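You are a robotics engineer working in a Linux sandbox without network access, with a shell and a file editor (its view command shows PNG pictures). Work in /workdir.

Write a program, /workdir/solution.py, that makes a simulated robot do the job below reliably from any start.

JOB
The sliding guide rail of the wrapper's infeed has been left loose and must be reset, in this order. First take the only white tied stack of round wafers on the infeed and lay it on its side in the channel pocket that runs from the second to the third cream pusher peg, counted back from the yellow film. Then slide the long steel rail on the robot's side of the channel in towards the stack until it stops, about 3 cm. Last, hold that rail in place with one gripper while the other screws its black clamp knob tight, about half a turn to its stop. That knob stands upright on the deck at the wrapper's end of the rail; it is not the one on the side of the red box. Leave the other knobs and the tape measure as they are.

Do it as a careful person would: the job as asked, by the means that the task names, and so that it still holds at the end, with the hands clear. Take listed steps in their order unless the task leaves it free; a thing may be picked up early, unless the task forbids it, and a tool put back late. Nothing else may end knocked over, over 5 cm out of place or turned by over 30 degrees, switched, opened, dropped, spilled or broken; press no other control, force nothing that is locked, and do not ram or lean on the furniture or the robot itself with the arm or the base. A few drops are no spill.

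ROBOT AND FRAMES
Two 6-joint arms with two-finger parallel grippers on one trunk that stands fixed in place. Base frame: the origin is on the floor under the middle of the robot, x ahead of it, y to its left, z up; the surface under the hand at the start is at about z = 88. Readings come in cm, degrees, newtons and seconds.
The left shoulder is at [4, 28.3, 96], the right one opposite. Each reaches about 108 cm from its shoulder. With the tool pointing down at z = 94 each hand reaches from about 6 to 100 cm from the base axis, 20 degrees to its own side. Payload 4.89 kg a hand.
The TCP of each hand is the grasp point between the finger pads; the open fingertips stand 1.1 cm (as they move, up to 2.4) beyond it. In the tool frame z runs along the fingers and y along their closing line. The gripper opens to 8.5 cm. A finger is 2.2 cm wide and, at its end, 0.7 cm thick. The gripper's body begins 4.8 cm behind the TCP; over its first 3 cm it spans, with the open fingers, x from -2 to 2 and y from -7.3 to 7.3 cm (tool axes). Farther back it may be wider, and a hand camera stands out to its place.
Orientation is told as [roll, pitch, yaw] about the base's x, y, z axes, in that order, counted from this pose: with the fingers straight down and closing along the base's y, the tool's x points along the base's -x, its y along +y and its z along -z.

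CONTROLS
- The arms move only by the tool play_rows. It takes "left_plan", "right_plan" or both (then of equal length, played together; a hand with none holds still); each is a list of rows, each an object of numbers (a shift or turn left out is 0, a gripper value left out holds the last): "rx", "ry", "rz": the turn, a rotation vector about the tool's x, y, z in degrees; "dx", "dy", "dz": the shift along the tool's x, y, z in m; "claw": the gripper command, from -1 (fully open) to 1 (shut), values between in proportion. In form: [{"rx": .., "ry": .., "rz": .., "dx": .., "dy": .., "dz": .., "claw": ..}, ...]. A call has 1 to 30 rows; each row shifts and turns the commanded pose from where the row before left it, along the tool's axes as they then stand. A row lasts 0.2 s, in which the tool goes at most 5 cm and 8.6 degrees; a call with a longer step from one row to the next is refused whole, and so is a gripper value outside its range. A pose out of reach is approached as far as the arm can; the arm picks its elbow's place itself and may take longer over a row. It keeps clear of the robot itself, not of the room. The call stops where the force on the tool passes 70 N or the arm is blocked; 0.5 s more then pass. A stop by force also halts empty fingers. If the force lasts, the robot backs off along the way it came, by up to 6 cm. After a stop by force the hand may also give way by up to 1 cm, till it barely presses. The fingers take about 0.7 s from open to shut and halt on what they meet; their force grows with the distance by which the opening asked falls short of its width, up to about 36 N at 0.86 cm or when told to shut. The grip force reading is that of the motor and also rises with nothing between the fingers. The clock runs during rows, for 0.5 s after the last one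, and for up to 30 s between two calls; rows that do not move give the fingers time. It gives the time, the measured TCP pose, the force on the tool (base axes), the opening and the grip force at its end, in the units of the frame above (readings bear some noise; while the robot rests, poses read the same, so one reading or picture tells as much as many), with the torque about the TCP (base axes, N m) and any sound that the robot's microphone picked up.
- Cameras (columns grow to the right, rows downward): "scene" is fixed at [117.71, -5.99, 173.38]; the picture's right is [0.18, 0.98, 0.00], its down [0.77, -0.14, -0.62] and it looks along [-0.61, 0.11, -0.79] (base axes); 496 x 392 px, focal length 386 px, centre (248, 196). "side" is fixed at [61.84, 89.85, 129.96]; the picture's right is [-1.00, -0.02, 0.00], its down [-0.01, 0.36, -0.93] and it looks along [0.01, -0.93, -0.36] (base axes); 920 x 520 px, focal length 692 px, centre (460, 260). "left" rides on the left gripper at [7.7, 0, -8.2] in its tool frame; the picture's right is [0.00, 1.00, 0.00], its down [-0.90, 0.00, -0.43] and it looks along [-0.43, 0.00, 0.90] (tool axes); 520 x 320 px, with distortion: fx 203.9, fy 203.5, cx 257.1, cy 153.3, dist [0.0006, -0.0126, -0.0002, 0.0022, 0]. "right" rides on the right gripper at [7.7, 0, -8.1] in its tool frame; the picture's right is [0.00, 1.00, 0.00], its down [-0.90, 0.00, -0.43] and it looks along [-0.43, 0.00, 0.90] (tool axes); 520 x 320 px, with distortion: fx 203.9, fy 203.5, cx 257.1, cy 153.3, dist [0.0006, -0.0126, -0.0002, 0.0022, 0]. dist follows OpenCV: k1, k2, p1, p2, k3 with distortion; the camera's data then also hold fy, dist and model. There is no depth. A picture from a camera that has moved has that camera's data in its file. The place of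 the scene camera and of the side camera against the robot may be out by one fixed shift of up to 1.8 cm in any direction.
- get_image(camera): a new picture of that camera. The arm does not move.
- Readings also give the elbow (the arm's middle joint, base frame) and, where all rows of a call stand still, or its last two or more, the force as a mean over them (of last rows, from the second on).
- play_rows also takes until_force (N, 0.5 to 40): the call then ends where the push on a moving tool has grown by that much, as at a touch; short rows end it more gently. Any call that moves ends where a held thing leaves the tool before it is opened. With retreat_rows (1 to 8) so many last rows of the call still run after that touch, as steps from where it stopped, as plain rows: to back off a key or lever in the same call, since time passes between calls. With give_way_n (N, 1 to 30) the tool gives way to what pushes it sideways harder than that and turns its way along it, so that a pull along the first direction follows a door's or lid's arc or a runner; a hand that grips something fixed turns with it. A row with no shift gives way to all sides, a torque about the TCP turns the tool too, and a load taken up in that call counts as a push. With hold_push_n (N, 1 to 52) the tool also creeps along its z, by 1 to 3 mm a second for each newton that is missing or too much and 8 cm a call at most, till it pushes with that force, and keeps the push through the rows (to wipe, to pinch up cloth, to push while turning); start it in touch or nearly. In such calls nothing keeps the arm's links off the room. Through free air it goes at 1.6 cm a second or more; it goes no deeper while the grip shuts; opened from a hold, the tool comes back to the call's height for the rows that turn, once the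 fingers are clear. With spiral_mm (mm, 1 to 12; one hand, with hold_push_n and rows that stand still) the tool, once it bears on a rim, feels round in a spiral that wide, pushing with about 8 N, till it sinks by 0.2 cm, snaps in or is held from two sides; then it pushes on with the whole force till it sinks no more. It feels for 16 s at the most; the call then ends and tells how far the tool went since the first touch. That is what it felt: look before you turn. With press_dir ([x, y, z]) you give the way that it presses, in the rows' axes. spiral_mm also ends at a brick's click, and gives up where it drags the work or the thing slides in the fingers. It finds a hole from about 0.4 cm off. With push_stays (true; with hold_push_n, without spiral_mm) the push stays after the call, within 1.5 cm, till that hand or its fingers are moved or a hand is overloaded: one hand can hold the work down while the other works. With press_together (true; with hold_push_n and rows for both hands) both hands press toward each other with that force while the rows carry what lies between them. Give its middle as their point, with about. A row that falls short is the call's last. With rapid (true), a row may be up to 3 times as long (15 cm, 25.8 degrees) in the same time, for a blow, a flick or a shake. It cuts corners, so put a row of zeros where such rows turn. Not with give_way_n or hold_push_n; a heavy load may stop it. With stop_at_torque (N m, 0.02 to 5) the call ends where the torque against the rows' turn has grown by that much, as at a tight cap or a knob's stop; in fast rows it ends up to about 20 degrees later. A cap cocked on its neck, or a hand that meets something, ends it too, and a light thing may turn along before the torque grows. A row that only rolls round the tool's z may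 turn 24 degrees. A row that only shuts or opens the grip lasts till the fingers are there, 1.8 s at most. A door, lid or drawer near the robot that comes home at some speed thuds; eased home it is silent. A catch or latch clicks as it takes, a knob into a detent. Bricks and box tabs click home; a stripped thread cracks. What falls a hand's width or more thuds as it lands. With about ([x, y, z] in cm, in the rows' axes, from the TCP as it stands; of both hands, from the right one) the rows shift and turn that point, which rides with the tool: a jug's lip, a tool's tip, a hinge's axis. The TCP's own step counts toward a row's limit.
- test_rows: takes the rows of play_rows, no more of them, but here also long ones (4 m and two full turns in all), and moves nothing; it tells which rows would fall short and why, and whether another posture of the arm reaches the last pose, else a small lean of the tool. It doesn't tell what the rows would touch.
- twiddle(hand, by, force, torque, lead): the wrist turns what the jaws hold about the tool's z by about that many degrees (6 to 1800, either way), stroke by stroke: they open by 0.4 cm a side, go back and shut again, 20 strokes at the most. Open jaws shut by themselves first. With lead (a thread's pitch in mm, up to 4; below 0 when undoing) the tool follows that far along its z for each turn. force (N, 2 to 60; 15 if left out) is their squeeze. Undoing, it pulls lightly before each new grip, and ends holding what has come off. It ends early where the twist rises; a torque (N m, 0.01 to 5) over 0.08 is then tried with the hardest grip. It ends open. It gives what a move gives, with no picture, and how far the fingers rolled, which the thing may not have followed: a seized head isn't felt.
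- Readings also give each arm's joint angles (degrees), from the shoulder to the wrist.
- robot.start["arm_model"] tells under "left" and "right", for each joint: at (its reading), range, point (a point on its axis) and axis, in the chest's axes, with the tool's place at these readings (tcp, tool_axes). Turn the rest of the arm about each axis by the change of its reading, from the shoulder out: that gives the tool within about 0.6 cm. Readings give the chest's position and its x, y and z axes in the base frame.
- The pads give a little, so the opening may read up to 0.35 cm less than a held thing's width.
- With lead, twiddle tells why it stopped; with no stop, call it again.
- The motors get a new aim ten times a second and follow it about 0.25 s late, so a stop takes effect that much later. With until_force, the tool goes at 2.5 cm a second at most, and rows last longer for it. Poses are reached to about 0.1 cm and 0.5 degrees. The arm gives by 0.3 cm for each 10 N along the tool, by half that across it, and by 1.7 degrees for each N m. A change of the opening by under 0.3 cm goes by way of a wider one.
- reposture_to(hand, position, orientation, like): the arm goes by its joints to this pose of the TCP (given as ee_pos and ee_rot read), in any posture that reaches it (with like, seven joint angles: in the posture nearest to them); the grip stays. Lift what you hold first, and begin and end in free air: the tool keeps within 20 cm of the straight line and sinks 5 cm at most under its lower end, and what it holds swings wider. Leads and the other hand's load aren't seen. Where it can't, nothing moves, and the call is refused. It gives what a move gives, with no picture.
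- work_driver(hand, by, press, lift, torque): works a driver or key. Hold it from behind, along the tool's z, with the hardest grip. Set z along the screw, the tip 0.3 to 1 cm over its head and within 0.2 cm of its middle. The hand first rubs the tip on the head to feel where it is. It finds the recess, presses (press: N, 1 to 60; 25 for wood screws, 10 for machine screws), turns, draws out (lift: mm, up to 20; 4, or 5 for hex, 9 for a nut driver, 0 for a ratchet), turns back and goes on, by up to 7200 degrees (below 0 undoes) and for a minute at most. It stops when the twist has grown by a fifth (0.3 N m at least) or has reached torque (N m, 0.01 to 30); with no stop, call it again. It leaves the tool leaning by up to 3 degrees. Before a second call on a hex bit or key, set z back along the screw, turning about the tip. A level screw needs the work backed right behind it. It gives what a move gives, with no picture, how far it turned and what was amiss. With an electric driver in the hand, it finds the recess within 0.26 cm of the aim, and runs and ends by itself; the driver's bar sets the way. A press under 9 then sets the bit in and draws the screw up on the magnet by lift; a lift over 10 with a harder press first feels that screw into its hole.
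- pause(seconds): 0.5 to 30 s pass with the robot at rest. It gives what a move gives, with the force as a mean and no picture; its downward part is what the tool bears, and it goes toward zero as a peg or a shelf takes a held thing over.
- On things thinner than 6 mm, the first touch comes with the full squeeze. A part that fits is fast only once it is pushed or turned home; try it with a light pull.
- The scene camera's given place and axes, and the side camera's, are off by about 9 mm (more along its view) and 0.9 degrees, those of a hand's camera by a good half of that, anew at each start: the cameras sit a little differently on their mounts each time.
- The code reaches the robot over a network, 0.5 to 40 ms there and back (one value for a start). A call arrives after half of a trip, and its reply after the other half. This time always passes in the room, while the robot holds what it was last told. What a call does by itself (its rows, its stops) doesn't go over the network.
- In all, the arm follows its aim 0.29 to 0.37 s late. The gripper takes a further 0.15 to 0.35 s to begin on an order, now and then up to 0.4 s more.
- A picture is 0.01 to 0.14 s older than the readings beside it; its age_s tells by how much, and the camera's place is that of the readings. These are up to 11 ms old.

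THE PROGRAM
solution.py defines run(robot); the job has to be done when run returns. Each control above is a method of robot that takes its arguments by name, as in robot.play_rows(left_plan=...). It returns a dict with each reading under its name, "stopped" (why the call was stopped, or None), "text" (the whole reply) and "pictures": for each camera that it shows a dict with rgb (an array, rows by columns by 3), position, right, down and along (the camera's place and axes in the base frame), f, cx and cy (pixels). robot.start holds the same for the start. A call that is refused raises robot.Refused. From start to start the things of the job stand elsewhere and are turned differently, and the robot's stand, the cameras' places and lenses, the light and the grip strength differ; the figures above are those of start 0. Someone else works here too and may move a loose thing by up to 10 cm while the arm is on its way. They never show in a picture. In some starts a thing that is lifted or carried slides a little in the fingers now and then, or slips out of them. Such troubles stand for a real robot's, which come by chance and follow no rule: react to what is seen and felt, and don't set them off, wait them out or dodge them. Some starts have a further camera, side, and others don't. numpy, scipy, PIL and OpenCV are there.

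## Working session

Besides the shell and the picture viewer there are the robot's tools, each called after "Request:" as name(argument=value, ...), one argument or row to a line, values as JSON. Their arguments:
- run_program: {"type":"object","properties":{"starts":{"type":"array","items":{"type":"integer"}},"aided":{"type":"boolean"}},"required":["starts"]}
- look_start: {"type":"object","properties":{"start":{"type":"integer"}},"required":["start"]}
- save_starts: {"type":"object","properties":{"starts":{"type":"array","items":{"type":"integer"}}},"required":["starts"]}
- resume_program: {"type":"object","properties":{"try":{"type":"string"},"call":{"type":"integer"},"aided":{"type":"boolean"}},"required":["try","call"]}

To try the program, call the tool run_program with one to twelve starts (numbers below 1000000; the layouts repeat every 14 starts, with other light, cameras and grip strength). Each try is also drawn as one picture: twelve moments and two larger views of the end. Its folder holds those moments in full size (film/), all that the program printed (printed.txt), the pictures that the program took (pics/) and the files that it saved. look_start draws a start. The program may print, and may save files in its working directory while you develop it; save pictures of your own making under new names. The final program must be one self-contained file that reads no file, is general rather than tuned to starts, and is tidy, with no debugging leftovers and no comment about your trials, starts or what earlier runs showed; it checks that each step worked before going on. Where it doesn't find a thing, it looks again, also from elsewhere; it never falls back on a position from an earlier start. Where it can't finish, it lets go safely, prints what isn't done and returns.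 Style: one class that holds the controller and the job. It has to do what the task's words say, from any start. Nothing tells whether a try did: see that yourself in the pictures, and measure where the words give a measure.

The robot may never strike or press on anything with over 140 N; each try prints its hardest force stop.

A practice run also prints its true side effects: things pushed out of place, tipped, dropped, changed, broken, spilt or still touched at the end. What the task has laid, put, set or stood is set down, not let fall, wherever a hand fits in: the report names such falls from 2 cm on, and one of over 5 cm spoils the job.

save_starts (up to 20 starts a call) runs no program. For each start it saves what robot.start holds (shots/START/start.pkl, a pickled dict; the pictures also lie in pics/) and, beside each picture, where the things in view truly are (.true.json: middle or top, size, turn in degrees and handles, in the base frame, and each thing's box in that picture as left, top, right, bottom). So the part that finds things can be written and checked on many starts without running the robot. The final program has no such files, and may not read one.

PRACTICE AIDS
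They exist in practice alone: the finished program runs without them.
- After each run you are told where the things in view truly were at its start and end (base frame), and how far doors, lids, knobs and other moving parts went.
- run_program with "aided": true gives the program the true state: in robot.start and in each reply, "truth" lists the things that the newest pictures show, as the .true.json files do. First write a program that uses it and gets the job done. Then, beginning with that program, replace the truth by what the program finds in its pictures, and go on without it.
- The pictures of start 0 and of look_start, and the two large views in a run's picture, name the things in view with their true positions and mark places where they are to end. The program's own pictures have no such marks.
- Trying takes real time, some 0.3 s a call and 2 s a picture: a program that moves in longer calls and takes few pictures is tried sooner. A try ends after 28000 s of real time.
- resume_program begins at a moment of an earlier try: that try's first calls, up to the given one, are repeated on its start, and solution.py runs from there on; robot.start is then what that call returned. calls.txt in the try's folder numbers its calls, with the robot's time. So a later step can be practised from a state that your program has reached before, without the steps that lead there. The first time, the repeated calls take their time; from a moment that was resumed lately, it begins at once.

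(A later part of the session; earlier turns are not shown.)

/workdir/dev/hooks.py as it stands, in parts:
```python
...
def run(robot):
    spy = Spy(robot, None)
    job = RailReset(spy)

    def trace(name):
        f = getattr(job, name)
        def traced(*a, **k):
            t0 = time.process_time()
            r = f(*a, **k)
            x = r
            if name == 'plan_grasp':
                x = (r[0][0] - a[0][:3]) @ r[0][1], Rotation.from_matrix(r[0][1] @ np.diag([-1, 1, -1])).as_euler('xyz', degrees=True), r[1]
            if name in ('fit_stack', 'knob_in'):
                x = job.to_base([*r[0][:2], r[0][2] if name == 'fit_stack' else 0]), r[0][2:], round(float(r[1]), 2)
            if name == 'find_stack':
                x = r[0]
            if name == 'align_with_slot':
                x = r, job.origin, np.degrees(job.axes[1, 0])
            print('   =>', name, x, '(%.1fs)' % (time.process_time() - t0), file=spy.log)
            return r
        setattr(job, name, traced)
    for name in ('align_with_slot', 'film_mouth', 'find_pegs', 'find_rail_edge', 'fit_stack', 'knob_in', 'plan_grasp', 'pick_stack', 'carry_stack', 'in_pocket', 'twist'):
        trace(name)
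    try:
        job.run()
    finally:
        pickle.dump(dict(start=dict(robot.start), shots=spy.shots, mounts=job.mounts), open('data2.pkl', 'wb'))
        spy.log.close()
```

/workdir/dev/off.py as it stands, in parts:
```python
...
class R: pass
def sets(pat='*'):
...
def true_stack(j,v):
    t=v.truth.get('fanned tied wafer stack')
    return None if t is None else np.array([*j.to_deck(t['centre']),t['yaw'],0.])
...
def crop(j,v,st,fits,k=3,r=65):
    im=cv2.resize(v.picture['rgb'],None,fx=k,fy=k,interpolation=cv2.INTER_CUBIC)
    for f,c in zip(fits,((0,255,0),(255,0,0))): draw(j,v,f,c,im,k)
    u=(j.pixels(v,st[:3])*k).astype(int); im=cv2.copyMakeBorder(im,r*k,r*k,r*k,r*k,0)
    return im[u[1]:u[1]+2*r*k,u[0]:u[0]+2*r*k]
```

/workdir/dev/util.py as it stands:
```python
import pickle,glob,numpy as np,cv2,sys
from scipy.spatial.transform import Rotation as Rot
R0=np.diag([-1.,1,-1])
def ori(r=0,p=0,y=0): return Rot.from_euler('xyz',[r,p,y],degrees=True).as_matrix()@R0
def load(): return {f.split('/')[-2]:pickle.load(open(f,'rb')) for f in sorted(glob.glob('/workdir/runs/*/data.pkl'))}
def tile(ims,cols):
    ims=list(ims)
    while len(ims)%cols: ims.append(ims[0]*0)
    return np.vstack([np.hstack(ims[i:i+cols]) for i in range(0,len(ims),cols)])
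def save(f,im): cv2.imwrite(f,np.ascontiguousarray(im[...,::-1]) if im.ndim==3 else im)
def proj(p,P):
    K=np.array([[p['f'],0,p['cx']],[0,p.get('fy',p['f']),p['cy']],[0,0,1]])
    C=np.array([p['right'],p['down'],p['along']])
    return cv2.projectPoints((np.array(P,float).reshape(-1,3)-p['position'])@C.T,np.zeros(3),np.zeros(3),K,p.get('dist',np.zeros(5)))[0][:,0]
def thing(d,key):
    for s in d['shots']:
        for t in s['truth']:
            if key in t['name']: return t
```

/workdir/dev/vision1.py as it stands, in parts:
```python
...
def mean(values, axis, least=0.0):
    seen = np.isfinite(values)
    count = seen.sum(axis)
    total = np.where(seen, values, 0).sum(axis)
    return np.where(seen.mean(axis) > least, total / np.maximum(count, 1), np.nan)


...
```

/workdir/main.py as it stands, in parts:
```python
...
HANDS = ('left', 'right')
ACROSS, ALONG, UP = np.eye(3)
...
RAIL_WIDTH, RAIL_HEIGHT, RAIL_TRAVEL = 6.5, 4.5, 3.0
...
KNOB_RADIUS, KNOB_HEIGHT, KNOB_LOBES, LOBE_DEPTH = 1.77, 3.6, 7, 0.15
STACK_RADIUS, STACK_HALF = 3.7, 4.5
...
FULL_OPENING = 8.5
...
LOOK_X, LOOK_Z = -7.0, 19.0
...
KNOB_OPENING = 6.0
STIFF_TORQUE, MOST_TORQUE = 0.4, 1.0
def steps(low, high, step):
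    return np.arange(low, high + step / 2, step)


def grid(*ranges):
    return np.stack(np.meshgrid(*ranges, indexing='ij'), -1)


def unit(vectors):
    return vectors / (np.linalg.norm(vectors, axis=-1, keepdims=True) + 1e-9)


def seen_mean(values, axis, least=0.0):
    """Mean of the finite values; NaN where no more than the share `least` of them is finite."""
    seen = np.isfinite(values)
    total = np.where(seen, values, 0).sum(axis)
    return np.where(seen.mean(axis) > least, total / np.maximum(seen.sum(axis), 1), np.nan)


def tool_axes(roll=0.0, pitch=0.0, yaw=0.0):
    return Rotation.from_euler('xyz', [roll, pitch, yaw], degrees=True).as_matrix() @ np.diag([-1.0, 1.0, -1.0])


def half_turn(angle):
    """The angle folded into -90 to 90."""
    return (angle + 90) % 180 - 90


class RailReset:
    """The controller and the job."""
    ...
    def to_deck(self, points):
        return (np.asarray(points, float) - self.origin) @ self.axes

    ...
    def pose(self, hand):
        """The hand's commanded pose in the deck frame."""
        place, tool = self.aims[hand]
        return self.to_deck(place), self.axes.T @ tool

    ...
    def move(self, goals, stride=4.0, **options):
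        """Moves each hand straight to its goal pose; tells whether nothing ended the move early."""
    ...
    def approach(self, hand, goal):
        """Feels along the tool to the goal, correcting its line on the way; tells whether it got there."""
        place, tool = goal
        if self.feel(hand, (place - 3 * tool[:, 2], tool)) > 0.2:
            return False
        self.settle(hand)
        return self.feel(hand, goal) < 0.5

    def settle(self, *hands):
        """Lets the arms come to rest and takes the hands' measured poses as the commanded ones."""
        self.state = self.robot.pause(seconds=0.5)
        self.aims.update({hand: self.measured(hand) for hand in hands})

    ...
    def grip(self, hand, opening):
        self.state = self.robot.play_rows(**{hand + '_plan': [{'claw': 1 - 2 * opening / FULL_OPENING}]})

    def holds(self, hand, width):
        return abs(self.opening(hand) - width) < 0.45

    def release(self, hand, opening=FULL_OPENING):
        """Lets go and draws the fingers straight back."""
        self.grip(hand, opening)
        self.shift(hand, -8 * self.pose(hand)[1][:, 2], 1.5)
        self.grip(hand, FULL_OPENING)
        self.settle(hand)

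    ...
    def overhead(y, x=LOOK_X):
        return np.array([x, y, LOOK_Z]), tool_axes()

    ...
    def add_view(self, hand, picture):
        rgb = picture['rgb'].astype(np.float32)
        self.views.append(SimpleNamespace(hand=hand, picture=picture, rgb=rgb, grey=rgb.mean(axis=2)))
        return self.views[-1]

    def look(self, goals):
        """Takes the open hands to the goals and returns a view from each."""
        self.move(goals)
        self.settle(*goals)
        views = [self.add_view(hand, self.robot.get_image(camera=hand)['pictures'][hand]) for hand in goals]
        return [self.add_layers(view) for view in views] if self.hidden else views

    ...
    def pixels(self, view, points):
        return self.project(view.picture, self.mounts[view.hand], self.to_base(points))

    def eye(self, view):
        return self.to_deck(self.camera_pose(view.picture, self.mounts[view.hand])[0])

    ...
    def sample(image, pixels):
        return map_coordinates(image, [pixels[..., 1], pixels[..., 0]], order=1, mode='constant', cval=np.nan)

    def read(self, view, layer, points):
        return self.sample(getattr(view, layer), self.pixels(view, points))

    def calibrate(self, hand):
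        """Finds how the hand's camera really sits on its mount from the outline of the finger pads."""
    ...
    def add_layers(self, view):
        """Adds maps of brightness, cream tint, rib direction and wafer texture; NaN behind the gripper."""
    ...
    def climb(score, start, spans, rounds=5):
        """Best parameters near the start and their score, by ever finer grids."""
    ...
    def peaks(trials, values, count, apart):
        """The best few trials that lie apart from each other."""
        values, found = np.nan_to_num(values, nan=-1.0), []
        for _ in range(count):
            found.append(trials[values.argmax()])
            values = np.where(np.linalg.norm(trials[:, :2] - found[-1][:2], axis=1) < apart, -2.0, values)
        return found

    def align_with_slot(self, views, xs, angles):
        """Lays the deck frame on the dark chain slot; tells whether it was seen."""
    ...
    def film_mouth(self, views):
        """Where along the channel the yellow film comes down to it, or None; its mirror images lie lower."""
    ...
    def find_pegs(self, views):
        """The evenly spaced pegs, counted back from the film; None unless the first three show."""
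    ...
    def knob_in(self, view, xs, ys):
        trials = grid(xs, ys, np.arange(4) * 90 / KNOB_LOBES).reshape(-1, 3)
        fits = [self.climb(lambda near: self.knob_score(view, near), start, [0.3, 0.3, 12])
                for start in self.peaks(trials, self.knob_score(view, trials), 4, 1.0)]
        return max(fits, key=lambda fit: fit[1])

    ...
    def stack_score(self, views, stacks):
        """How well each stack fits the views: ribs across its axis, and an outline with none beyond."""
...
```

```bash
cd /workdir && for n in 9 10 12; do echo == $n; grep -E 'tighten_knob/twist' runs/008_start$n/log.txt | cut -c1-200 | sed 's/tighten_knob.twist//'; done; for n in 10 12; do echo == $n; grep -E '=> (fit_stack|pick_stack|plan_grasp|in_pocket)|pick_stack/(approach/feel/move |grip)|set_down/feel/move ' runs/008_start$n/log.txt | sed 's/lay_stack.//; s/array//g; s/{.*}//' | cut -c1-140 | head -$((n==10?34:16)); done
```

```text
== 9
 116.9  {'stop_at_torque': 0.4} r [62.87, -39.97, 91.91] [0.0, -0.3, -61.3] F[0.9, -0.7, 0.6] T[-0.01, 0.05, -0.31] w3.78 g22.3 stopped in row 23 (right hand): the torque grew by the
 119.3  {'stop_at_torque': 1.0} r [62.71, -40.01, 91.87] [-0.3, -0.3, -95.1] F[-6.6, -3.1, 0.2] T[-0.06, 0.13, 0.32] w3.78 g21.7  
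 142.6  {'stop_at_torque': 0.4} r [62.72, -40.02, 91.98] [-0.2, -0.2, 81.3] F[1.6, -0.7, 0.3] T[-0.02, -0.01, -0.3] w3.80 g21.9 stopped in row 3 (right hand): the torque grew by the 
 144.7  {'stop_at_torque': 1.0} r [62.82, -40.04, 91.93] [-0.4, -0.4, 47.9] F[6.2, -1.4, -0.7] T[0.0, 0.01, 0.56] w3.84 g21.7  
== 10
 177.6  {'stop_at_torque': 0.4} r [62.85, -39.94, 91.95] [0.1, -0.4, -59.8] F[3.1, 0.1, 0.0] T[-0.04, -0.02, -0.33] w3.79 g20.0 stopped in row 22 (right hand): the torque grew by the
 179.7  {'stop_at_torque': 1.0} r [62.71, -40.0, 91.91] [-0.1, -0.2, -93.2] F[-6.1, -3.1, 1.4] T[-0.02, 0.03, 0.32] w3.86 g19.9  
 203.6  {'stop_at_torque': 0.4} r [62.71, -40.13, 91.91] [0.3, 0.0, 81.7] F[-0.8, 0.8, -0.1] T[0.02, 0.08, -0.39] w3.79 g20.1 stopped in row 3 (right hand): the torque grew by the am
 205.6  {'stop_at_torque': 1.0} r [62.75, -40.16, 91.85] [0.3, 0.1, 48.6] F[-1.0, -0.6, -0.1] T[-0.15, -0.19, 0.49] w3.82 g20.3  
== 12
 150.8  {'stop_at_torque': 0.4} r [57.86, -44.93, 91.98] [-0.3, 0.1, -64.3] F[-0.5, 0.5, 0.7] T[0.02, 0.02, -0.38] w3.81 g28.1 stopped in row 23 (right hand): the torque grew by the 
 153.3  {'stop_at_torque': 1.0} r [57.74, -44.94, 91.94] [-0.2, -0.2, -97.9] F[-3.4, -2.7, 0.7] T[-0.05, -0.02, 0.41] w3.83 g27.6  
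== 10
   => fit_stack (([78.75, 11.97, 91.7 ]), ([ 3.7 , 58.44,  0.  ]), 0.34) (2.3s)
   => fit_stack (([81.47, 10.69, 91.7 ]), ([ 3.7 , 56.25,  0.  ]), 0.57) (0.7s)
   => fit_stack (([79.  , 11.72, 91.7 ]), ([ 3.7 , 47.81,  0.  ]), 0.54) (0.6s)
   => in_pocket False (0.0s)
   => plan_grasp (([ 0. , -0. , -0.3]), ([-14.  ,   0.  ,  47.81]), 8.5) (2.8s)
   => fit_stack (([78.66, 11.47, 91.7 ]), ([ 3.7 , 41.88,  0.  ]), 0.54) (0.7s)
   => fit_stack (([79.16, 11.66, 91.7 ]), ([ 3.7 , 42.81,  0.  ]), 0.5) (1.6s)
   => plan_grasp (([ 1. , -0. , -0.3]), ([ 0.  ,  0.  , 42.81]), 8.5) (2.7s)
  41.1 pick_stack/grip  l [77.45, 13.19, 100.25] [-13.7, -0.1, 47.7] F[0.9, 0.1, 0.1] T[0.02, -0.02, 0.0] w8.52 g0.0  
  44.6 pick_stack/approach/feel/move  l [78.47, 10.85, 94.88] [-0.3, 0.1, 42.8] F[0.0, 0.1, 0.6] T[-0.01, 0.0, 0.01] w8.52 g0.1  
  47.5 pick_stack/approach/feel/move  l [78.4, 11.05, 92.1] [0.3, 0.1, 42.8] F[-0.6, 0.0, -1.0] T[-0.01, 0.0, 0.01] w8.52 g0.0  
  49.4 pick_stack/grip  l [78.36, 11.02, 92.17] [0.2, 0.1, 43.1] F[-0.6, 0.0, 1.4] T[-0.01, 0.02, 0.08] w7.62 g19.8  
   => pick_stack [-1.   0.   0.3] (8.0s)
  61.4 set_down/feel/move  l [79.5, -14.79, 92.27] [-21.1, 0.1, 89.8] F[1.1, 0.3, 0.0] T[0.01, 0.02, 0.0] w7.37 g18.9 stopped in row 12 (lef
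   => fit_stack (([ 80.53, -13.94,  91.7 ]), ([  3.7, -80. ,   0. ]), 0.5) (1.0s)
   => in_pocket False (0.0s)
   => plan_grasp (([ 2. , -0. , -0.8]), ([ 22.,  -0., -80.]), 8.5) (2.4s)
   => fit_stack (([ 79.81, -13.59,  91.7 ]), ([  3.7 , -86.88,   0.  ]), 0.53) (1.0s)
   => fit_stack (([ 80.84, -14.  ,  91.7 ]), ([  3.7 , -83.75,   0.  ]), 0.48) (1.8s)
   => plan_grasp (([-0. ,  0. , -0.8]), ([ 24.  ,   0.  , -83.75]), 8.5) (2.2s)
  90.6 pick_stack/grip  r [76.83, -12.45, 100.28] [22.0, -0.1, -80.0] F[-0.2, 0.8, -0.7] T[-0.01, -0.01, 0.0] w8.53 g0.0  
  94.3 pick_stack/approach/feel/move  r [79.21, -14.26, 95.22] [24.1, 0.1, -83.8] F[0.6, 0.1, 0.3] T[-0.01, 0.0, 0.05] w8.53 g0.1  
  97.4 pick_stack/approach/feel/move  r [80.51, -13.99, 92.45] [24.1, 0.1, -83.8] F[-0.5, -0.7, -0.2] T[-0.01, 0.0, -0.04] w8.53 g0.3  
  99.5 pick_stack/grip  r [80.18, -13.98, 92.43] [23.7, -0.1, -84.1] F[-9.6, -1.3, 1.0] T[0.04, 0.0, -0.15] w7.56 g19.3  
   => pick_stack [ 0.  -0.   0.8] (7.5s)
 107.9 set_down/feel/move  r [79.24, -13.73, 92.26] [21.0, -0.1, -90.0] F[-0.1, 0.3, -1.3] T[0.0, -0.03, 0.04] w7.38 g15.6 stopped in row 13
   => fit_stack (([ 81.13, -13.66,  91.7 ]), ([  3.7 , -89.69,   0.  ]), 0.54) (1.0s)
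   => in_pocket False (0.0s)
   => plan_grasp (([ 0. ,  0.3, -0.5]), ([ 28.  ,   0.  , -89.69]), 8.5) (2.6s)
   => fit_stack (([ 79.63, -13.47,  91.7 ]), ([  3.7 , -96.25,   0.  ]), 0.58) (0.9s)
   => pick_stack None (3.6s)
   => fit_stack (([ 79.78, -13.62,  91.7 ]), ([  3.7 , -88.12,   0.  ]), 0.55) (1.0s)
   => in_pocket True (0.0s)
   => fit_stack (([ 81.19, -13.66,  91.7 ]), ([  3.7 , -88.12,   0.  ]), 0.61) (1.8s)
== 12
   => fit_stack (([73.42, 19.53, 91.7 ]), ([  3.7 , -80.31,   0.  ]), 0.56) (3.3s)
   => fit_stack (([73.29, 19.47, 91.7 ]), ([  3.7 , -79.69,   0.  ]), 0.73) (0.8s)
   => in_pocket False (0.0s)
   => plan_grasp (([ 1. , -0. , -0.5]), ([ -8.  ,   0.  , -79.69]), 8.5) (2.7s)
   => fit_stack (([73.23, 19.87, 91.7 ]), ([  3.7 , -79.69,   0.  ]), 0.91) (1.0s)
   => fit_stack (([73.36, 19.44, 91.7 ]), ([  3.7 , -80.94,   0.  ]), 0.79) (1.9s)
   => plan_grasp (([ 2. ,  0. , -0.4]), ([-10.  ,   0.  , -80.94]), 8.5) (2.7s)
  55.1 pick_stack/grip  l [74.19, 20.8, 100.24] [-7.8, 0.2, -79.4] F[-0.3, -0.6, 0.3] T[0.02, 0.01, 0.02] w8.50 g0.2  
  58.6 pick_stack/approach/feel/move  l [73.66, 21.48, 95.35] [-10.1, 0.0, -81.0] F[-0.5, 0.4, -0.2] T[0.02, -0.02, -0.01] w8.50 g0.0  
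  61.8 pick_stack/approach/feel/move  l [73.16, 21.52, 92.08] [-10.1, 0.0, -81.0] F[-1.0, 0.6, 0.8] T[-0.02, 0.1, -0.04] w8.50 g0.0  
  63.7 pick_stack/grip  l [73.19, 21.51, 92.39] [-10.0, -0.1, -81.0] F[-0.8, -0.1, 8.5] T[0.08, 0.11, -0.04] w7.40 g27.9  
   => pick_stack [-2.  -0.   0.4] (8.4s)
  75.8 set_down/feel/move  l [74.29, -16.36, 92.38] [21.1, 0.0, -89.9] F[-1.0, -0.2, 0.7] T[0.0, 0.01, 0.01] w7.40 g27.9 stopped in row 12 (
   => fit_stack (([ 76.2 , -18.44,  91.7 ]), ([  3.7, -90. ,   0. ]), 0.61) (0.8s)
   => in_pocket False (0.0s)
   => plan_grasp (([ 0. , -0. , -0.5]), ([ 28.,   0., -90.]), 8.5) (2.7s)
```

```bash
cd /workdir && cat > dev/mkstack.py <<'E'
# caches every stack view with its truth
import sys; sys.path.insert(0,'/workdir/dev')
from off import *
import util
out=[]
for n,j,vs in sets('*'):
    seen=[]
    for v in vs:
        t=true_stack(j,v)
        if t is None or not any(k in v.tag for k in ('stack','inspect')): continue
        key=np.r_[j.eye(v),t[:2]]
        if any(np.abs(key-k).max()<1.5 for k in seen) or len(seen)>=7: continue
        seen.append(key)
        out.append(dict(n=n,tag=v.tag,pic=v.picture,hand=v.hand,mount=j.mounts[v.hand],hidden=j.hidden[v.hand],origin=j.origin,yk=j.yk,t=t,start=None))
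for n,d in util.load().items():
    r=R(); r.start=d['start']; j=RailReset(r)
    for h in HANDS: j.add_view(h,d['start']['pictures'][h])
    for s in d['shots']:
        if s['tag'] in 'ABC': j.add_view(s['cam'],s['pic'])
    j.calibrate('left'); k=util.thing(d,'head clamp')['centre']; j.origin=np.array([k[0]+17.2,0,88]); st=util.thing(d,'stack')
    for s in d['shots']:
        if s['cam']=='left' and s['tag'] in 'CD':
            out.append(dict(n=n,tag='pick_stack' if s['tag']=='D' else 'find_stack',pic=s['pic'],hand='left',mount=j.mounts['left'],hidden=j.hidden['left'],origin=j.origin,yk=k[1],t=np.array([*j.to_deck(st['centre']),st['yaw'],0.])))
pickle.dump(out,open('/workdir/dev/stacks.pkl','wb')); print(len(out))
E
cat >> dev/off.py <<'E'
def stack_cases(cls=None):
    r=R(); r.start=pickle.load(open('/workdir/shots/0/start.pkl','rb'))
    for c in pickle.load(open('/workdir/dev/stacks.pkl','rb')):
        j=(cls or RailReset)(r); j.origin=c['origin']; j.mounts[c['hand']]=c['mount']; j.hidden[c['hand']]=c['hidden']
        j.yk=c['yk']; j.film=j.yk-18; j.pegs=j.yk-6+21.5*np.arange(8); j.rail_edge=-7.0; j.pocket=j.yk+26.3
        v=j.add_layers(j.add_view(c['hand'],c['pic'])); v.tag=c['tag']
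        yield c['n'],j,v,c['t']
def err(s,t):
    a=np.radians(t[3]); d=s[:2]-t[:2]
    return np.array([d@[-np.sin(a),np.cos(a)],d@[np.cos(a),np.sin(a)],half_turn(s[3]-t[3])])
E
python dev/mkstack.py; cat > /tmp/v.py <<'E'
import sys; sys.path.insert(0,'/workdir/dev')
from off import *
res=[]
for n,j,v,t in stack_cases():
    s,sc=j.climb(lambda x:j.stack_score([v],x),[t[0]+.3,t[1]-.3,3.7,t[3]+4,0],[1,1,0,10,0]); e=err(s,t)
    res.append((abs(e[0])+abs(e[2])/15,n,e,sc,crop(j,v,t,[t,s],2)))
res.sort(key=lambda r:-r[0])
E_=np.array([r[2] for r in res]); print(np.sqrt((E_**2).mean(0)))
for r in res[:12]: print(r[1],r[2],'%.2f'%r[3])
save('/tmp/m.png',tile([r[4] for r in res[:12]],6))
E
python /tmp/v.py
```

```text
60
[0.49 0.18 3.15]
008_start10 [-2.14 -0.05 -9.44] 0.56
007_start4 [-1.08  0.17 13.06] 0.69
008_start10 [-1.18 -0.05  2.12] 0.64
008_start12 [-1.11 -0.02 -1.62] 0.60
008_start10 [-0.52  0.17 10.25] 0.50
008_start12 [-1.11  0.04 -0.06] 0.61
008_start12 [-1.08  0.07  0.25] 0.64
008_start12 [ 0.7   0.07 -5.38] 0.52
008_start9 [0.86 0.18 2.12] 0.81
008_start8 [ 0.71  0.21 -4.12] 0.70
008_start19 [-0.46  0.26  7.44] 0.86
007_start0 [ 0.64  0.14 -3.19] 0.74
```

View /tmp/m.png

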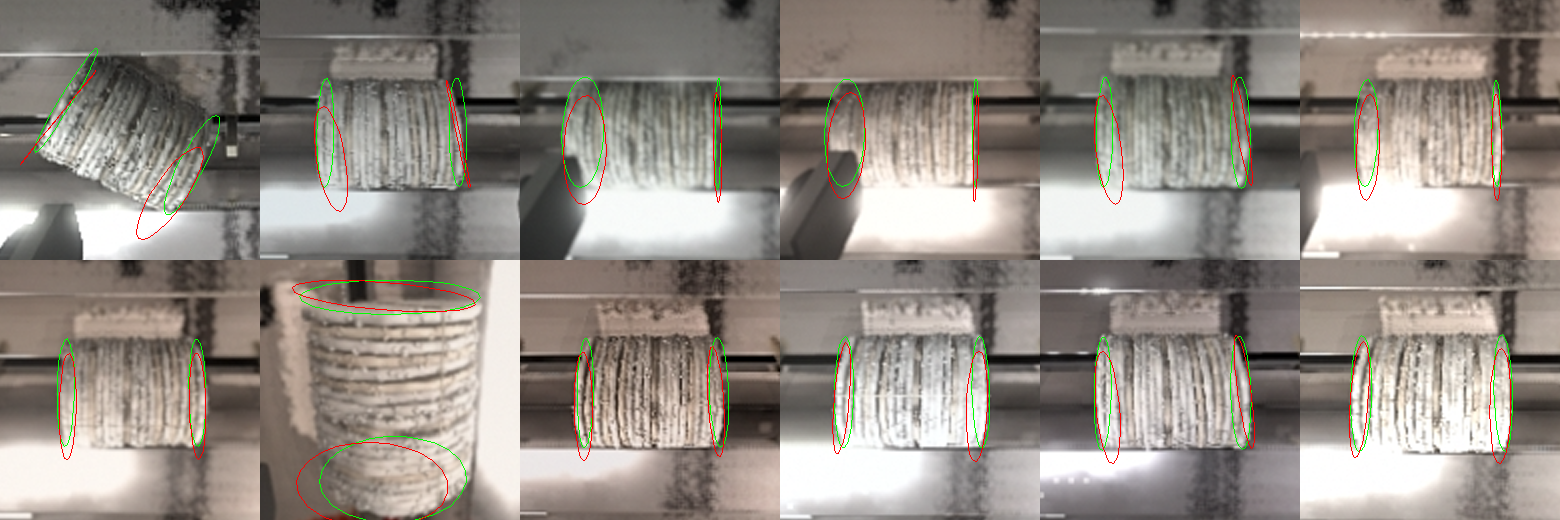

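```bash
cd /workdir && cat > dev/feat.py <<'E'
import sys; sys.path.insert(0,'/workdir/dev')
from off import *
def blur(image, sigma): return cv2.GaussianBlur(np.ascontiguousarray(image, np.float32), (0, 0), sigma)
def layers(j,v):
    free=np.where(j.hidden[v.hand],np.nan,1).astype(np.float32); level=np.log(v.grey+10)
    fine=blur(level,0.6)-blur(level,2.5)
    slope=(cv2.Sobel(fine,-1,1,0,scale=.125)+1j*cv2.Sobel(fine,-1,0,1,scale=.125))**2
    v.T=(blur(slope.real,1.2)+1j*blur(slope.imag,1.2))*free; v.E=blur(abs(slope),1.2)*free
def feats(self,view,stacks):
    yaw, pitch = np.radians(stacks[:, 3:]).T
    axis = np.stack([np.cos(yaw) * np.cos(pitch), np.sin(yaw) * np.cos(pitch), -np.sin(pitch)], -1)[:, None, None]
    centre = stacks[:, None, None, :3]
    along = np.linspace(-0.9, 0.9, 11)[:, None, None] * STACK_HALF * axis
    both, sweep = np.array([[-1], [1]]), np.radians(np.linspace(-57, 57, 7))[:, None]
    ends = both[:, None] * axis
    sight = self.eye(view) - centre
    side = unit(np.cross(axis, sight)); front = np.cross(side, axis)
    arc = centre + STACK_RADIUS * (np.cos(sweep) * front + np.sin(sweep) * side)
    skin = self.pixels(view, arc + along)
    wafer = self.sample(view.wafer, skin)
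    expected = -(unit(np.gradient(skin, axis=-2)) @ [1, -1j]) ** 2
    rb=self.sample(view.ribs, skin) * expected
    m=lambda a:seen_mean(a,(1,2))
    ribs=m(rb)
    F={'wafer':m(wafer),'ribs':ribs.real,'ang':abs(ribs)*np.exp(-(np.angle(ribs)/0.6)**2),'ang2':abs(ribs)*np.exp(-(np.angle(ribs)/0.25)**2)}
    graze = np.minimum(STACK_RADIUS / (sight * front).sum(axis=-1, keepdims=True), 1)
    flanks = graze * front + np.sqrt(1 - graze ** 2) * both * side
    for nm,rim,out,ex,ax in (('f',centre + along + STACK_RADIUS * flanks, flanks,None,1), ('e',arc + STACK_HALF * ends, ends,expected[:,[0,-1]],2)):
        if ex is None: ex=(unit(np.gradient(self.pixels(view,rim),axis=1))@[1,-1j])**2
        step=np.tanh((self.read(view,'level',rim-0.2*out)-self.read(view,'level',rim+0.2*out))/0.2)
        F[nm+'step']=m(step); F[nm+'abs']=m(abs(step)); F[nm+'side']=seen_mean(abs(seen_mean(step,ax)),1)
        for k in (-0.6,-0.3,0,0.3,0.6):
            px=self.pixels(view,rim+k*out)
            F[nm+'rib%.1f'%k]=m((self.sample(view.ribs,px)*ex).real)
            e=np.maximum(0.5*(self.sample(view.E,px)+(self.sample(view.T,px)*ex).real),0)
            F[nm+'en%.1f'%k]=m(e/(e+0.012**2))
            if abs(k)==0.6: F[nm+'waf%.1f'%k]=m(self.sample(view.wafer,px))
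    return F
if __name__=='__main__':
    G=grid(steps(-1.95,1.95,.15),steps(-.9,.9,.3),steps(-15,15,2.5)).reshape(-1,3); X=[];names=[]
    for n,j,v,t in stack_cases():
        layers(j,v); a=np.radians(t[3])
        S=t+np.c_[-np.sin(a)*G[:,0]+np.cos(a)*G[:,1],np.cos(a)*G[:,0]+np.sin(a)*G[:,1],0*G[:,0]+3.7-t[2],G[:,2],0*G[:,0]]
        F=feats(j,v,S); X.append(np.nan_to_num(np.array(list(F.values()),np.float32).T)); names.append(n+v.tag[-16:-5])
    pickle.dump((G,np.array(X),list(F),names),open('/tmp/feat.pkl','wb'))
E
time python dev/feat.py; cat > /tmp/fit.py <<'E'
import pickle,numpy as np
from scipy.optimize import minimize
from scipy.special import logsumexp
np.set_printoptions(precision=2,suppress=True,linewidth=200)
G,X,K,N=pickle.load(open('/tmp/feat.pkl','rb'))
T=np.exp(-0.5*((G/[.12,.2,1.5])**2).sum(1)); T/=T.sum()
def fit(keys):
    A=X[:,:,[K.index(k) for k in keys]].astype(float); tgt=np.einsum('g,cgk->k',T,A)/len(A)
    def f(w):
        s=A@w; l=logsumexp(s,1); p=np.exp(s-l[:,None])
        return l.mean()-tgt@w+2e-4*w@w, np.einsum('cg,cgk->k',p,A)/len(A)-tgt+4e-4*w
    r=minimize(f,np.zeros(len(keys)),jac=True,method='L-BFGS-B',options=dict(maxiter=60)); e=G[(A@r.x).argmax(1)]
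    return r.fun,r.x,e
if __name__=='__main__':
  sel=[]
  for i in range(8):
    res=[(fit(sel+[k]),k) for k in K if k not in sel]; (l,w,e),k=min(res,key=lambda r:r[0][0]); sel.append(k)
    print(k,'%.2f'%l,w,'rms',np.sqrt((e**2).mean(0)),'max',abs(e).max(0),flush=True)
E
time python /tmp/fit.py
```

```text
frib0.0 5.16 [-18.44] rms [0.16 0.52 2.19] max [0.6 0.9 5. ]
ewaf-0.6 4.52 [-17.1   10.82] rms [0.13 0.24 1.71] max [0.3 0.6 2.5]
fside 4.35 [-12.84   9.97   4.04] rms [0.14 0.23 1.44] max [0.3 0.6 2.5]
frib0.3 4.24 [-7.94  9.56  3.78 -8.1 ] rms [0.13 0.21 1.41] max [0.3 0.6 2.5]
een-0.3 4.15 [-7.45  6.54  3.67 -7.99 12.46] rms [0.12 0.2  1.29] max [0.3 0.6 2.5]
estep 4.08 [-7.63  4.12  3.54 -7.99 12.47  1.46] rms [0.12 0.14 1.25] max [0.3 0.3 2.5]
fstep 4.04 [-7.05  4.07  2.91 -8.22 12.49  1.42  1.65] rms [0.11 0.15 1.16] max [0.3 0.3 2.5]
fen0.0 4.01 [-7.6   3.99  2.55 -6.86 11.88  1.44  1.72  7.22] rms [0.1  0.15 1.21] max [0.3 0.3 2.5]
real	0m41.151s
user	0m40.495s
sys	0m0.852s

real	0m22.223s
user	0m40.573s
sys	0m2.950s
```

```bash
cd /workdir && cat > /tmp/fit2.py <<'E'
import sys; sys.path.insert(0,'/tmp')
from fit import *
for ks in (['wafer','ribs','frib0.0','frib0.3','fside','estep'],['wafer','ribs','frib0.0','frib0.3','fside','estep','ewaf-0.6'],['wafer','ribs','frib0.0','frib0.3','fside','estep','erib-0.3'],['wafer','ang','frib0.0','frib0.3','fside','estep','erib-0.3','fstep'],['wafer','ribs','frib0.0','frib0.3','fside','eside','erib-0.3'],['wafer','ribs','frib0.0','frib0.3','fabs','eabs','erib-0.3']):
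    l,w,e=fit(ks); print(ks,'%.2f'%l,w,'rms',np.sqrt((e**2).mean(0)),'max',abs(e).max(0))
i=np.abs(G/[.1,.1,1]).sum(1).argmin()
for k in ('wafer','ribs','frib0.0','fside','estep'): print(k,np.percentile(X[:,i,K.index(k)],[0,10,50,90]))
for w in ([.4,.4,-.3,-.3,.2,.15],[.5,.5,-.3,-.3,.2,.2],[.3,.5,-.25,-.25,.2,.15]):
    s=X[:,:,[K.index(k) for k in ['wafer','ribs','frib0.0','frib0.3','fside','estep']]]@w; e=G[s.argmax(1)]; print(w,np.sqrt((e**2).mean(0)),abs(e).max(0),np.percentile(s.max(1),[0,10,50]))
E
python /tmp/fit2.py
```

```text
['wafer', 'ribs', 'frib0.0', 'frib0.3', 'fside', 'estep'] 4.25 [12.49  5.6  -8.66 -7.88  3.66  2.42] rms [0.12 0.15 0.97] max [0.3 0.3 2.5]
['wafer', 'ribs', 'frib0.0', 'frib0.3', 'fside', 'estep', 'ewaf-0.6'] 4.15 [ 5.59  4.49 -8.35 -7.57  3.51  1.42  6.04] rms [0.12 0.18 1.25] max [0.3 0.6 2.5]
['wafer', 'ribs', 'frib0.0', 'frib0.3', 'fside', 'estep', 'erib-0.3'] 4.18 [10.17  2.   -8.58 -7.7   3.53  1.76  3.75] rms [0.11 0.2  1.16] max [0.3 0.6 2.5]
['wafer', 'ang', 'frib0.0', 'frib0.3', 'fside', 'estep', 'erib-0.3', 'fstep'] 4.14 [ 9.93  2.03 -7.97 -7.78  2.89  1.72  3.75  1.73] rms [0.11 0.19 1.16] max [0.3 0.6 2.5]
['wafer', 'ribs', 'frib0.0', 'frib0.3', 'fside', 'eside', 'erib-0.3'] 4.19 [10.6   1.78 -8.46 -7.47  3.46  2.54  3.47] rms [0.11 0.19 1.21] max [0.3 0.6 2.5]
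['wafer', 'ribs', 'frib0.0', 'frib0.3', 'fabs', 'eabs', 'erib-0.3'] 4.25 [ 9.77  2.51 -9.61 -7.43  4.5   3.79  3.15] rms [0.11 0.26 1.61] max [0.3 0.9 5. ]
wafer [0.48 0.57 0.67 0.83]
ribs [0.28 0.36 0.47 0.56]
frib0.0 [-0.83 -0.63 -0.48 -0.35]
fside [0.17 0.4  0.71 0.92]
estep [0.05 0.4  0.61 0.8 ]
[0.4, 0.4, -0.3, -0.3, 0.2, 0.15] [0.11 0.16 1.07] [0.3 0.3 2.5] [0.83 0.9  1.03]
[0.5, 0.5, -0.3, -0.3, 0.2, 0.2] [0.12 0.16 1.21] [0.3 0.3 2.5] [0.96 1.04 1.18]
[0.3, 0.5, -0.25, -0.25, 0.2, 0.15] [0.12 0.15 1.12] [0.3 0.3 2.5] [0.78 0.84 0.96]
```

```bash
cd /workdir && cat > dev/edit.py <<'E'
class Ed:
    def __init__(s,f='/workdir/main.py'): s.f=f; s.t=open(f).read()
    def rep(s,a,b):
        assert s.t.count(a)==1,(s.t.count(a),a)
        s.t=s.t.replace(a,b)
    def method(s,name,new):
        import re
        m=re.search(r'(    @staticmethod\n)?    def %s\(.*?(?=\n    def |\n    @|\n    # ---|\n\ndef )'%name,s.t,re.S); assert m,name
        s.t=s.t[:m.start()]+new.strip('\n')+'\n'+s.t[m.end():]
    def save(s): open(s.f,'w').write(s.t)
E
python - <<'E'
import sys; sys.path.insert(0,'/workdir/dev')
from edit import Ed
e=Ed()
e.rep("RAIL_WIDTH, RAIL_HEIGHT, RAIL_TRAVEL = 6.5, 4.5, 3.0","RAIL_WIDTH, RAIL_HEIGHT, RAIL_BEVEL, RAIL_TRAVEL = 6.5, 4.5, 0.25, 3.0")
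e.method('find_rail_edge','''
    def find_rail_edge(self, views):
        """x of the sliding rail's inner face, from the bright lines of its two bevels, or None."""
        xs = steps(-16.5, -3.4, 0.05)
        points = grid(xs, steps(self.pegs[1] - 10, self.pegs[3], 0.5), [RAIL_HEIGHT])[:, :, 0]
        level = np.hstack([self.read(view, 'level', points) for view in views])
        brighter = [seen_mean((level[7:-7] - beside).clip(-0.1, 0.1), 1) for beside in (level[:-14], level[14:])]
        ridge = np.convolve(np.nan_to_num(np.minimum(*brighter)).clip(0), np.hanning(11) / 5, 'same')
        apart = round((RAIL_WIDTH - 2 * RAIL_BEVEL) / 0.05)
        score = np.sqrt(ridge[apart:] * ridge[:-apart])
        return xs[7 + apart + score.argmax()] + RAIL_BEVEL if score.max() > 0.006 else None
''')
e.method('stack_score','''
    def stack_score(self, views, stacks):
        """How well each stack fits the views: bright ribs across its axis, edges at its flanks and ends."""
        yaw, pitch = np.radians(stacks[:, 3:]).T
        axis = np.stack([np.cos(yaw) * np.cos(pitch), np.sin(yaw) * np.cos(pitch), -np.sin(pitch)], -1)[:, None, None]
        centre = stacks[:, None, None, :3]
        along = np.linspace(-0.9, 0.9, 11)[:, None, None] * STACK_HALF * axis
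        both, sweep = np.array([[-1], [1]]), np.radians(np.linspace(-57, 57, 7))[:, None]
        ends = both[:, None] * axis

        def stripes(view, points, direction):
            """How clearly the picture is striped along the lines that the points form in that direction."""
            pixels = self.pixels(view, points)
            tangent = unit(np.gradient(pixels, axis=direction)) @ [1, -1j]
            return -seen_mean((self.sample(view.ribs, pixels) * tangent ** 2).real, (1, 2))

        def contrast(view, points, out):
            step = self.read(view, 'level', points - 0.2 * out) - self.read(view, 'level', points + 0.2 * out)
            return np.tanh(step / 0.2)

        scores = []
        for view in views:
            sight = self.eye(view) - centre
            side = unit(np.cross(axis, sight))
            front = np.cross(side, axis)
            arc = centre + STACK_RADIUS * (np.cos(sweep) * front + np.sin(sweep) * side)
            graze = np.minimum(STACK_RADIUS / (sight * front).sum(axis=-1, keepdims=True), 1)
            out = graze * front + np.sqrt(1 - graze ** 2) * both * side
            flanks = centre + along + STACK_RADIUS * out
            scores.append(0.4 * seen_mean(self.read(view, 'wafer', arc + along), (1, 2), 0.7)
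                          + 0.4 * stripes(view, arc + along, 2)
                          + 0.3 * stripes(view, flanks, 1) + 0.3 * stripes(view, flanks + 0.3 * out, 1)
                          + 0.2 * seen_mean(abs(seen_mean(contrast(view, flanks, out), 1)), 1)
                          + 0.15 * seen_mean(contrast(view, arc + STACK_HALF * ends, ends), (1, 2)))
        return seen_mean(np.array(scores), 0)
''')
e.method('fit_stack','''
    def fit_stack(self, views, guess):
        """The stack near the guess and its score; its height and pitch are free if the guess is off the deck."""
        perched = guess[2] > STACK_RADIUS
        return self.climb(lambda stacks: self.stack_score(views, stacks), guess, [0.8, 0.8, perched, 8, 12 * perched])
''')
e.method('stack_in','''
    def stack_in(self, views):
        """The stack if the views show it on the infeed, else None; it lies flat unless it clearly does not."""
        spots = grid(steps(-30, 12, 1.0), steps(self.film + 5, self.film + 150, 1.0), [6.5]).reshape(-1, 3)
        patch = spots[:, None] + grid(steps(-2, 2, 1.0), steps(-2, 2, 1.0), [0]).reshape(-1, 3)
        texture = seen_mean(np.array([seen_mean(self.read(view, 'wafer', patch), 1, 0.7) for view in views]), 0)
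        fits = []
        for heights in ([STACK_RADIUS], STACK_RADIUS + np.array([2.0, RAIL_HEIGHT])):
            around = grid(steps(-3.5, 3.5, 0.7), steps(-3, 3, 1.0), heights, steps(-90, 78, 12), [0]).reshape(-1, 5)
            trials = np.vstack([around + [*spot[:2], 0, 0, 0] for spot in self.peaks(spots, texture, 2, 5.0)])
            fits.append(self.fit_stack(views, trials[np.nan_to_num(self.stack_score(views, trials)).argmax()]))
        flat, perched = fits
        stack, score = perched if perched[1] > flat[1] + 0.1 and perched[0][2] > STACK_RADIUS + 0.6 else flat
        return stack if score > STACK_SEEN else None
''')
e.rep("if score < 0.35 or","if score < STACK_SEEN or")
e.rep("TOUCH_FORCE = 5.0\n","STACK_SEEN = 0.6\nTOUCH_FORCE = 5.0\n")
e.method('survey','''
    def find_channel(self):
        for hand in HANDS:
            self.add_view(hand, self.robot.start['pictures'][hand])
        for x in (58, 72, 82, 64):
            views = self.look({'left': (np.array([x, 32, 28]), tool_axes()),
                               'right': (np.array([x, -8, 28]), tool_axes())})
            if len(self.views) > 2 * len(HANDS):
                for hand in HANDS:
                    self.calibrate(hand)
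                if self.align_with_slot([self.add_layers(view) for view in views],
                                        steps(x - 14, x + 20, 0.1), steps(-10, 10, 1)):
                    return
        raise RuntimeError('the channel was not found')

    def find_film(self):
        views = []
        for x, y, yaw in ((-20, -14, -45), (-14, -14, -65), (-26, -18, -30), (-8, -8, -80)):
            views += self.look({'right': (np.array([x, y, 28]), tool_axes(pitch=-25, yaw=yaw))})
            self.film = self.film_mouth(views)
            if self.film is not None and len(views) > 1:
                return
        raise RuntimeError('the film was not found')

    def survey(self):
        """Finds the channel, the film, the pegs and the rail; returns about where along them the stack lies."""
        self.find_channel()
        self.find_film()
        views = []
        for x, shift in ((LOOK_X, 0), (LOOK_X + 3, 6), (LOOK_X - 3, -5)):
            for y in (self.film + 46 + shift, self.film + 26 + shift):
                views += self.look({'left': self.overhead(y + 45, x), 'right': self.overhead(y, x)})
            for hand in HANDS:
                self.calibrate(hand)
            if self.align_with_slot(views, steps(-3, 4, 0.1), steps(-1, 1, 0.1)):
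                self.pegs = self.find_pegs(views)
                self.rail_edge = None if self.pegs is None else self.find_rail_edge(views)
                if self.rail_edge is not None:
                    self.pocket = self.pegs[1:3].mean()
                    stack = self.stack_in(views)
                    return self.pegs[3] if stack is None else stack[1]
        raise RuntimeError('the pegs and the rail were not found')
''')
e.rep("if best[0] < 0.25:","if best[0] < 0.4:")
e.method('find_knob','''
    def knob_from_above(self, knob):
        """x, y and turn of the knob in a close view from right above its supposed place, or None."""
        view, = self.look({'right': (np.array([knob[0] + 3, knob[1], 12]), tool_axes())})
        knob, score = self.knob_in(view, knob[0] + steps(-1, 1, 0.2), knob[1] + steps(-1, 1, 0.2))
        return knob if score > 0.12 else None

    def find_knob(self):
        """The clamp knob that stands on the deck behind the rail's end."""
        x = self.rail_edge - RAIL_WIDTH - 3.5
        for dx, dy in ((3, 14), (6, 10), (0, 18), (3, 30)):
            view, = self.look({'right': (np.array([x + dx, self.pegs[0] + dy, 15]), tool_axes())})
            knob, score = self.knob_in(view, steps(x - 2.5, x + 2, 0.2), steps(self.pegs[0] + 2, self.pegs[1] + 8, 0.2))
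            knob = self.knob_from_above(knob) if score > 0 else None
            if knob is not None:
                return knob
        raise RuntimeError('the clamp knob was not found')
''')
e.method('twist','''
    def twist(self, angle, torque):
        """Turns the right hand clockwise by the angle; tells whether the torque ended that early."""
        self.state = self.robot.play_rows(right_plan=[{'rz': 7.0}] * round(angle / 7), stop_at_torque=torque)
        return bool(self.state['stopped'])

    def stroke(self, knob, angle):
        """Grips the knob and turns it till it stiffens, then firmly on; tells whether it stiffened."""
        place, tool = np.array([*knob[:2], KNOB_HEIGHT + 0.4]), tool_axes(yaw=angle / 2)
        self.move({'right': (place + 6 * UP, tool)})
        self.grip('right', KNOB_OPENING)
        stiff = False
        if self.approach('right', (place, tool)):
            self.grip('right', 0)
            if self.holds('right', 2 * (KNOB_RADIUS + LOBE_DEPTH)):
                stiff = self.twist(angle, STIFF_TORQUE)
                self.twist(35, MOST_TORQUE)
                self.grip('right', KNOB_OPENING)
                self.settle('right')
        self.release('right', KNOB_OPENING)
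        return stiff
''')
e.method('tighten_knob','''
    def tighten_knob(self, knob):
        """Screws the knob down until a stroke meets resistance and the lobes no longer move on."""
        pitch = 360 / KNOB_LOBES
        for angle in (180, 90, 90, 90, 90, 90):
            if not self.holds('left', RAIL_WIDTH):
                raise RuntimeError('the rail is no longer held')
            stiff = self.stroke(knob, angle)
            seen = self.knob_from_above(knob)
            if seen is not None:
                advance = (knob[2] - seen[2] + pitch / 2) % pitch - pitch / 2
                knob = seen
                if stiff and angle < 180 and abs(advance) < 3:
                    return
        raise RuntimeError('the knob was not seen to come to its stop')
''')
e.save()
E
cat > /tmp/v.py <<'E'
import sys,time; sys.path.insert(0,'/workdir/dev')
from off import *
import main
main.STACK_SEEN=-1
res=[]; t0=time.time()
for n,j,v,t in stack_cases():
    log=[]; f=j.fit_stack; j.fit_stack=lambda *a:(log.append(f(*a)),log[-1])[1]
    s=j.stack_in([v]); res.append([*err(s,t),s[2],log[0][1],log[1][1]-log[0][1]])
res=np.array(res); print(time.time()-t0,np.sqrt((res**2).mean(0)),res.max(0),res.min(0))
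fs=[]
for n,j,vs in sets('008*'):
    pre=[v for v in vs if 'survey' in v.tag]
    for v in [v for v in pre[-3::2]+[v for v in vs if 'find_knob' in v.tag] if not any('stack' in k for k in v.truth)]:
        log=[]; j.fit_stack=lambda *a:(log.append(RailReset.fit_stack(j,*a)),log[-1])[1]
        j.stack_in([v]); fs.append(max(l[1] for l in log))
    T=np.array([v.truth['fanned tied wafer stack']['centre'] for v in vs if 'fanned tied wafer stack' in v.truth]); d=np.linalg.norm(np.diff(T,axis=0),axis=1); print(n,d[d>0.3],end='; ')
print('\nfalse',np.sort(fs)[::-1][:12])
E
python /tmp/v.py
```

```text
165.978839635849 [0.11 0.24 1.13 3.7  1.04 0.15] [0.25 1.48 2.5  3.7  1.39 0.07] [-0.2  -0.41 -3.5   3.7   0.85 -0.55]
008_start10 [26.14  0.5 ]; 008_start11 [47.13]; 008_start12 [37.95]; 008_start13 []; 008_start15 []; 008_start16 [48.7]; 008_start17 []; 008_start19 [37.8]; 008_start8 [42.31]; 008_start9 [38.02]; 
false []
```

```bash
cd /workdir && python - <<'E'
import sys; sys.path.insert(0,'/workdir/dev')
from edit import Ed
e=Ed()
e.method('twist','''
    def stroke(self, knob, angle):
        """Grips the knob and turns it clockwise till it stiffens, then firmly on; tells whether it had hold."""
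        place, tool = np.array([*knob[:2], KNOB_HEIGHT + 0.4]), tool_axes(yaw=angle / 2)
        self.move({'right': (place + 6 * UP, tool)})
        self.grip('right', KNOB_OPENING)
        held = self.approach('right', (place, tool))
        if held:
            self.grip('right', 0)
            held = self.holds('right', 2 * (KNOB_RADIUS + LOBE_DEPTH))
        if held:
            for turn, torque in ((angle, STIFF_TORQUE), (35, MOST_TORQUE)):
                self.state = self.robot.play_rows(right_plan=[{'rz': 7.0}] * round(turn / 7), stop_at_torque=torque)
        self.grip('right', KNOB_OPENING)
        self.settle('right')
        self.draw_back('right')
        return held
#CUT''')
a=e.t.index('#CUT'); b=e.t.index('    def tighten_knob'); e.t=e.t[:a]+'\n'+e.t[b:]
e.method('tighten_knob','''
    def tighten_knob(self, knob):
        """Screws the knob down until a picture shows that a further stroke does not move its lobes on."""
        pitch = 360 / KNOB_LOBES
        for count, angle in enumerate((180, 90, 90, 90, 90, 90)):
            if not self.holds('left', RAIL_WIDTH):
                raise RuntimeError('the rail is no longer held')
            held = self.stroke(knob, angle)
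            seen = self.knob_from_above(knob)
            if seen is not None:
                advance = (knob[2] - seen[2] + pitch / 2) % pitch - pitch / 2
                knob = seen
                if held and count > 0 and abs(advance) < 3:
                    return
        raise RuntimeError('the knob was not seen to come to its stop')
''')
e.method('release','''
    def draw_back(self, hand):
        """Draws the loosened fingers straight back and opens them fully."""
        self.shift(hand, -8 * self.pose(hand)[1][:, 2], 1.5)
        self.grip(hand, FULL_OPENING)
        self.settle(hand)

    def release(self, hand, opening=FULL_OPENING):
        self.grip(hand, opening)
        self.draw_back(hand)
''')
e.rep('''        fits = []
        for heights in ([STACK_RADIUS], STACK_RADIUS + np.array([2.0, RAIL_HEIGHT])):
            around = grid(steps(-3.5, 3.5, 0.7), steps(-3, 3, 1.0), heights, steps(-90, 78, 12), [0]).reshape(-1, 5)
            trials = np.vstack([around + [*spot[:2], 0, 0, 0] for spot in self.peaks(spots, texture, 2, 5.0)])
            fits.append(self.fit_stack(views, trials[np.nan_to_num(self.stack_score(views, trials)).argmax()]))
        flat, perched = fits
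        stack, score = perched if perched[1] > flat[1] + 0.1 and perched[0][2] > STACK_RADIUS + 0.6 else flat
        return stack if score > STACK_SEEN else None
''','''
        def fit_at(heights):
            around = grid(steps(-3.5, 3.5, 0.7), steps(-3, 3, 1.0), heights, steps(-90, 78, 12), [0]).reshape(-1, 5)
            trials = np.vstack([around + [*spot[:2], 0, 0, 0] for spot in self.peaks(spots, texture, 2, 5.0)])
            return self.fit_stack(views, trials[np.nan_to_num(self.stack_score(views, trials)).argmax()])

        stack, score = fit_at([STACK_RADIUS])
        if score < 1.5 * STACK_SEEN:
            perched, better = fit_at(STACK_RADIUS + np.array([2.0, RAIL_HEIGHT]))
            if better > score + 0.1 and perched[2] > STACK_RADIUS + 0.6:
                stack, score = perched, better
        return stack if score > STACK_SEEN else None
''')
e.save()
E
sed -i "s/'twist')/'stroke')/" dev/hooks.py
cat > /tmp/v.py <<'E'
import sys,time; sys.path.insert(0,'/workdir/dev')
from off import *
fs=[]
for n,j,vs in sets('008*'):
    k=0
    for v in vs[4:]:
        t=true_stack(j,v)
        if k<2 and t is not None and abs(t[1]-j.eye(v)[1])>38:
            k+=1; log=[]; j.fit_stack=lambda *a:(log.append(RailReset.fit_stack(j,*a)),log[-1])[1]
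            j.stack_in([v]); fs.append(max(l[1] for l in log))
    print(j.find_rail_edge([v for v in vs if 'survey' in v.tag][-4:]),j.find_rail_edge([v for v in vs if 'inspect' in v.tag] or vs[:1]),end='; ')
print('\nfalse',np.sort(fs)[::-1])
E
python /tmp/v.py; cat main.py dev/hooks.py > solution.py
cat > dev/sumlog.py <<'E'
import sys,glob,re
for f in sorted(glob.glob('/workdir/runs/%s/log.txt'%sys.argv[1]),key=lambda f:int(f.split('start')[1].split('/')[0])):
    L=open(f).read().split('\n')
    g=lambda k:[l.split(k,1)[1].rsplit('(',1)[0].strip() for l in L if '=> '+k in l]
    grip=[float(m) for l in L if 'stop_at_torque' in l for m in re.findall(r' g([\d.]+)',l)]
    kn=[re.findall(r'array\(\[\s*(-?[\d.]+)\]\), (-?[\d.]+)',x) for x in g('knob_in')]
    print(f.split('/')[-2],open(f.replace('log.txt','printed.txt')).read().strip()[:60],'| slot',len(g('align_with')),'picks',''.join('-' if x=='None' else '+' for x in g('pick_stack')),'carry',''.join(x[0] for x in g('carry_stack')),'rail',[x[:5] for x in g('find_rail_edge')],'knob',*['%.0f/%s'%(float(k[0][0]),k[0][1]) for k in kn if k],'grip',grip[:1],'reach' if any('OUT OF' in l for l in L) else '')
E
```

```text
-7.049999999999869 -4.29999999999983; -6.9999999999998685 -7.249999999999872; -7.09999999999987 -4.099999999999827; -6.9999999999998685 -7.09999999999987; None None; -6.949999999999868 -6.9999999999998685; None None; -7.09999999999987 -4.149999999999828; -7.09999999999987 -4.099999999999827; -7.09999999999987 -4.199999999999829; 
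false [1.06 0.98 0.95 0.91 0.87 0.87 0.82 0.79 0.77 0.69 0.68 0.67 0.63 0.61 0.6 ]
```

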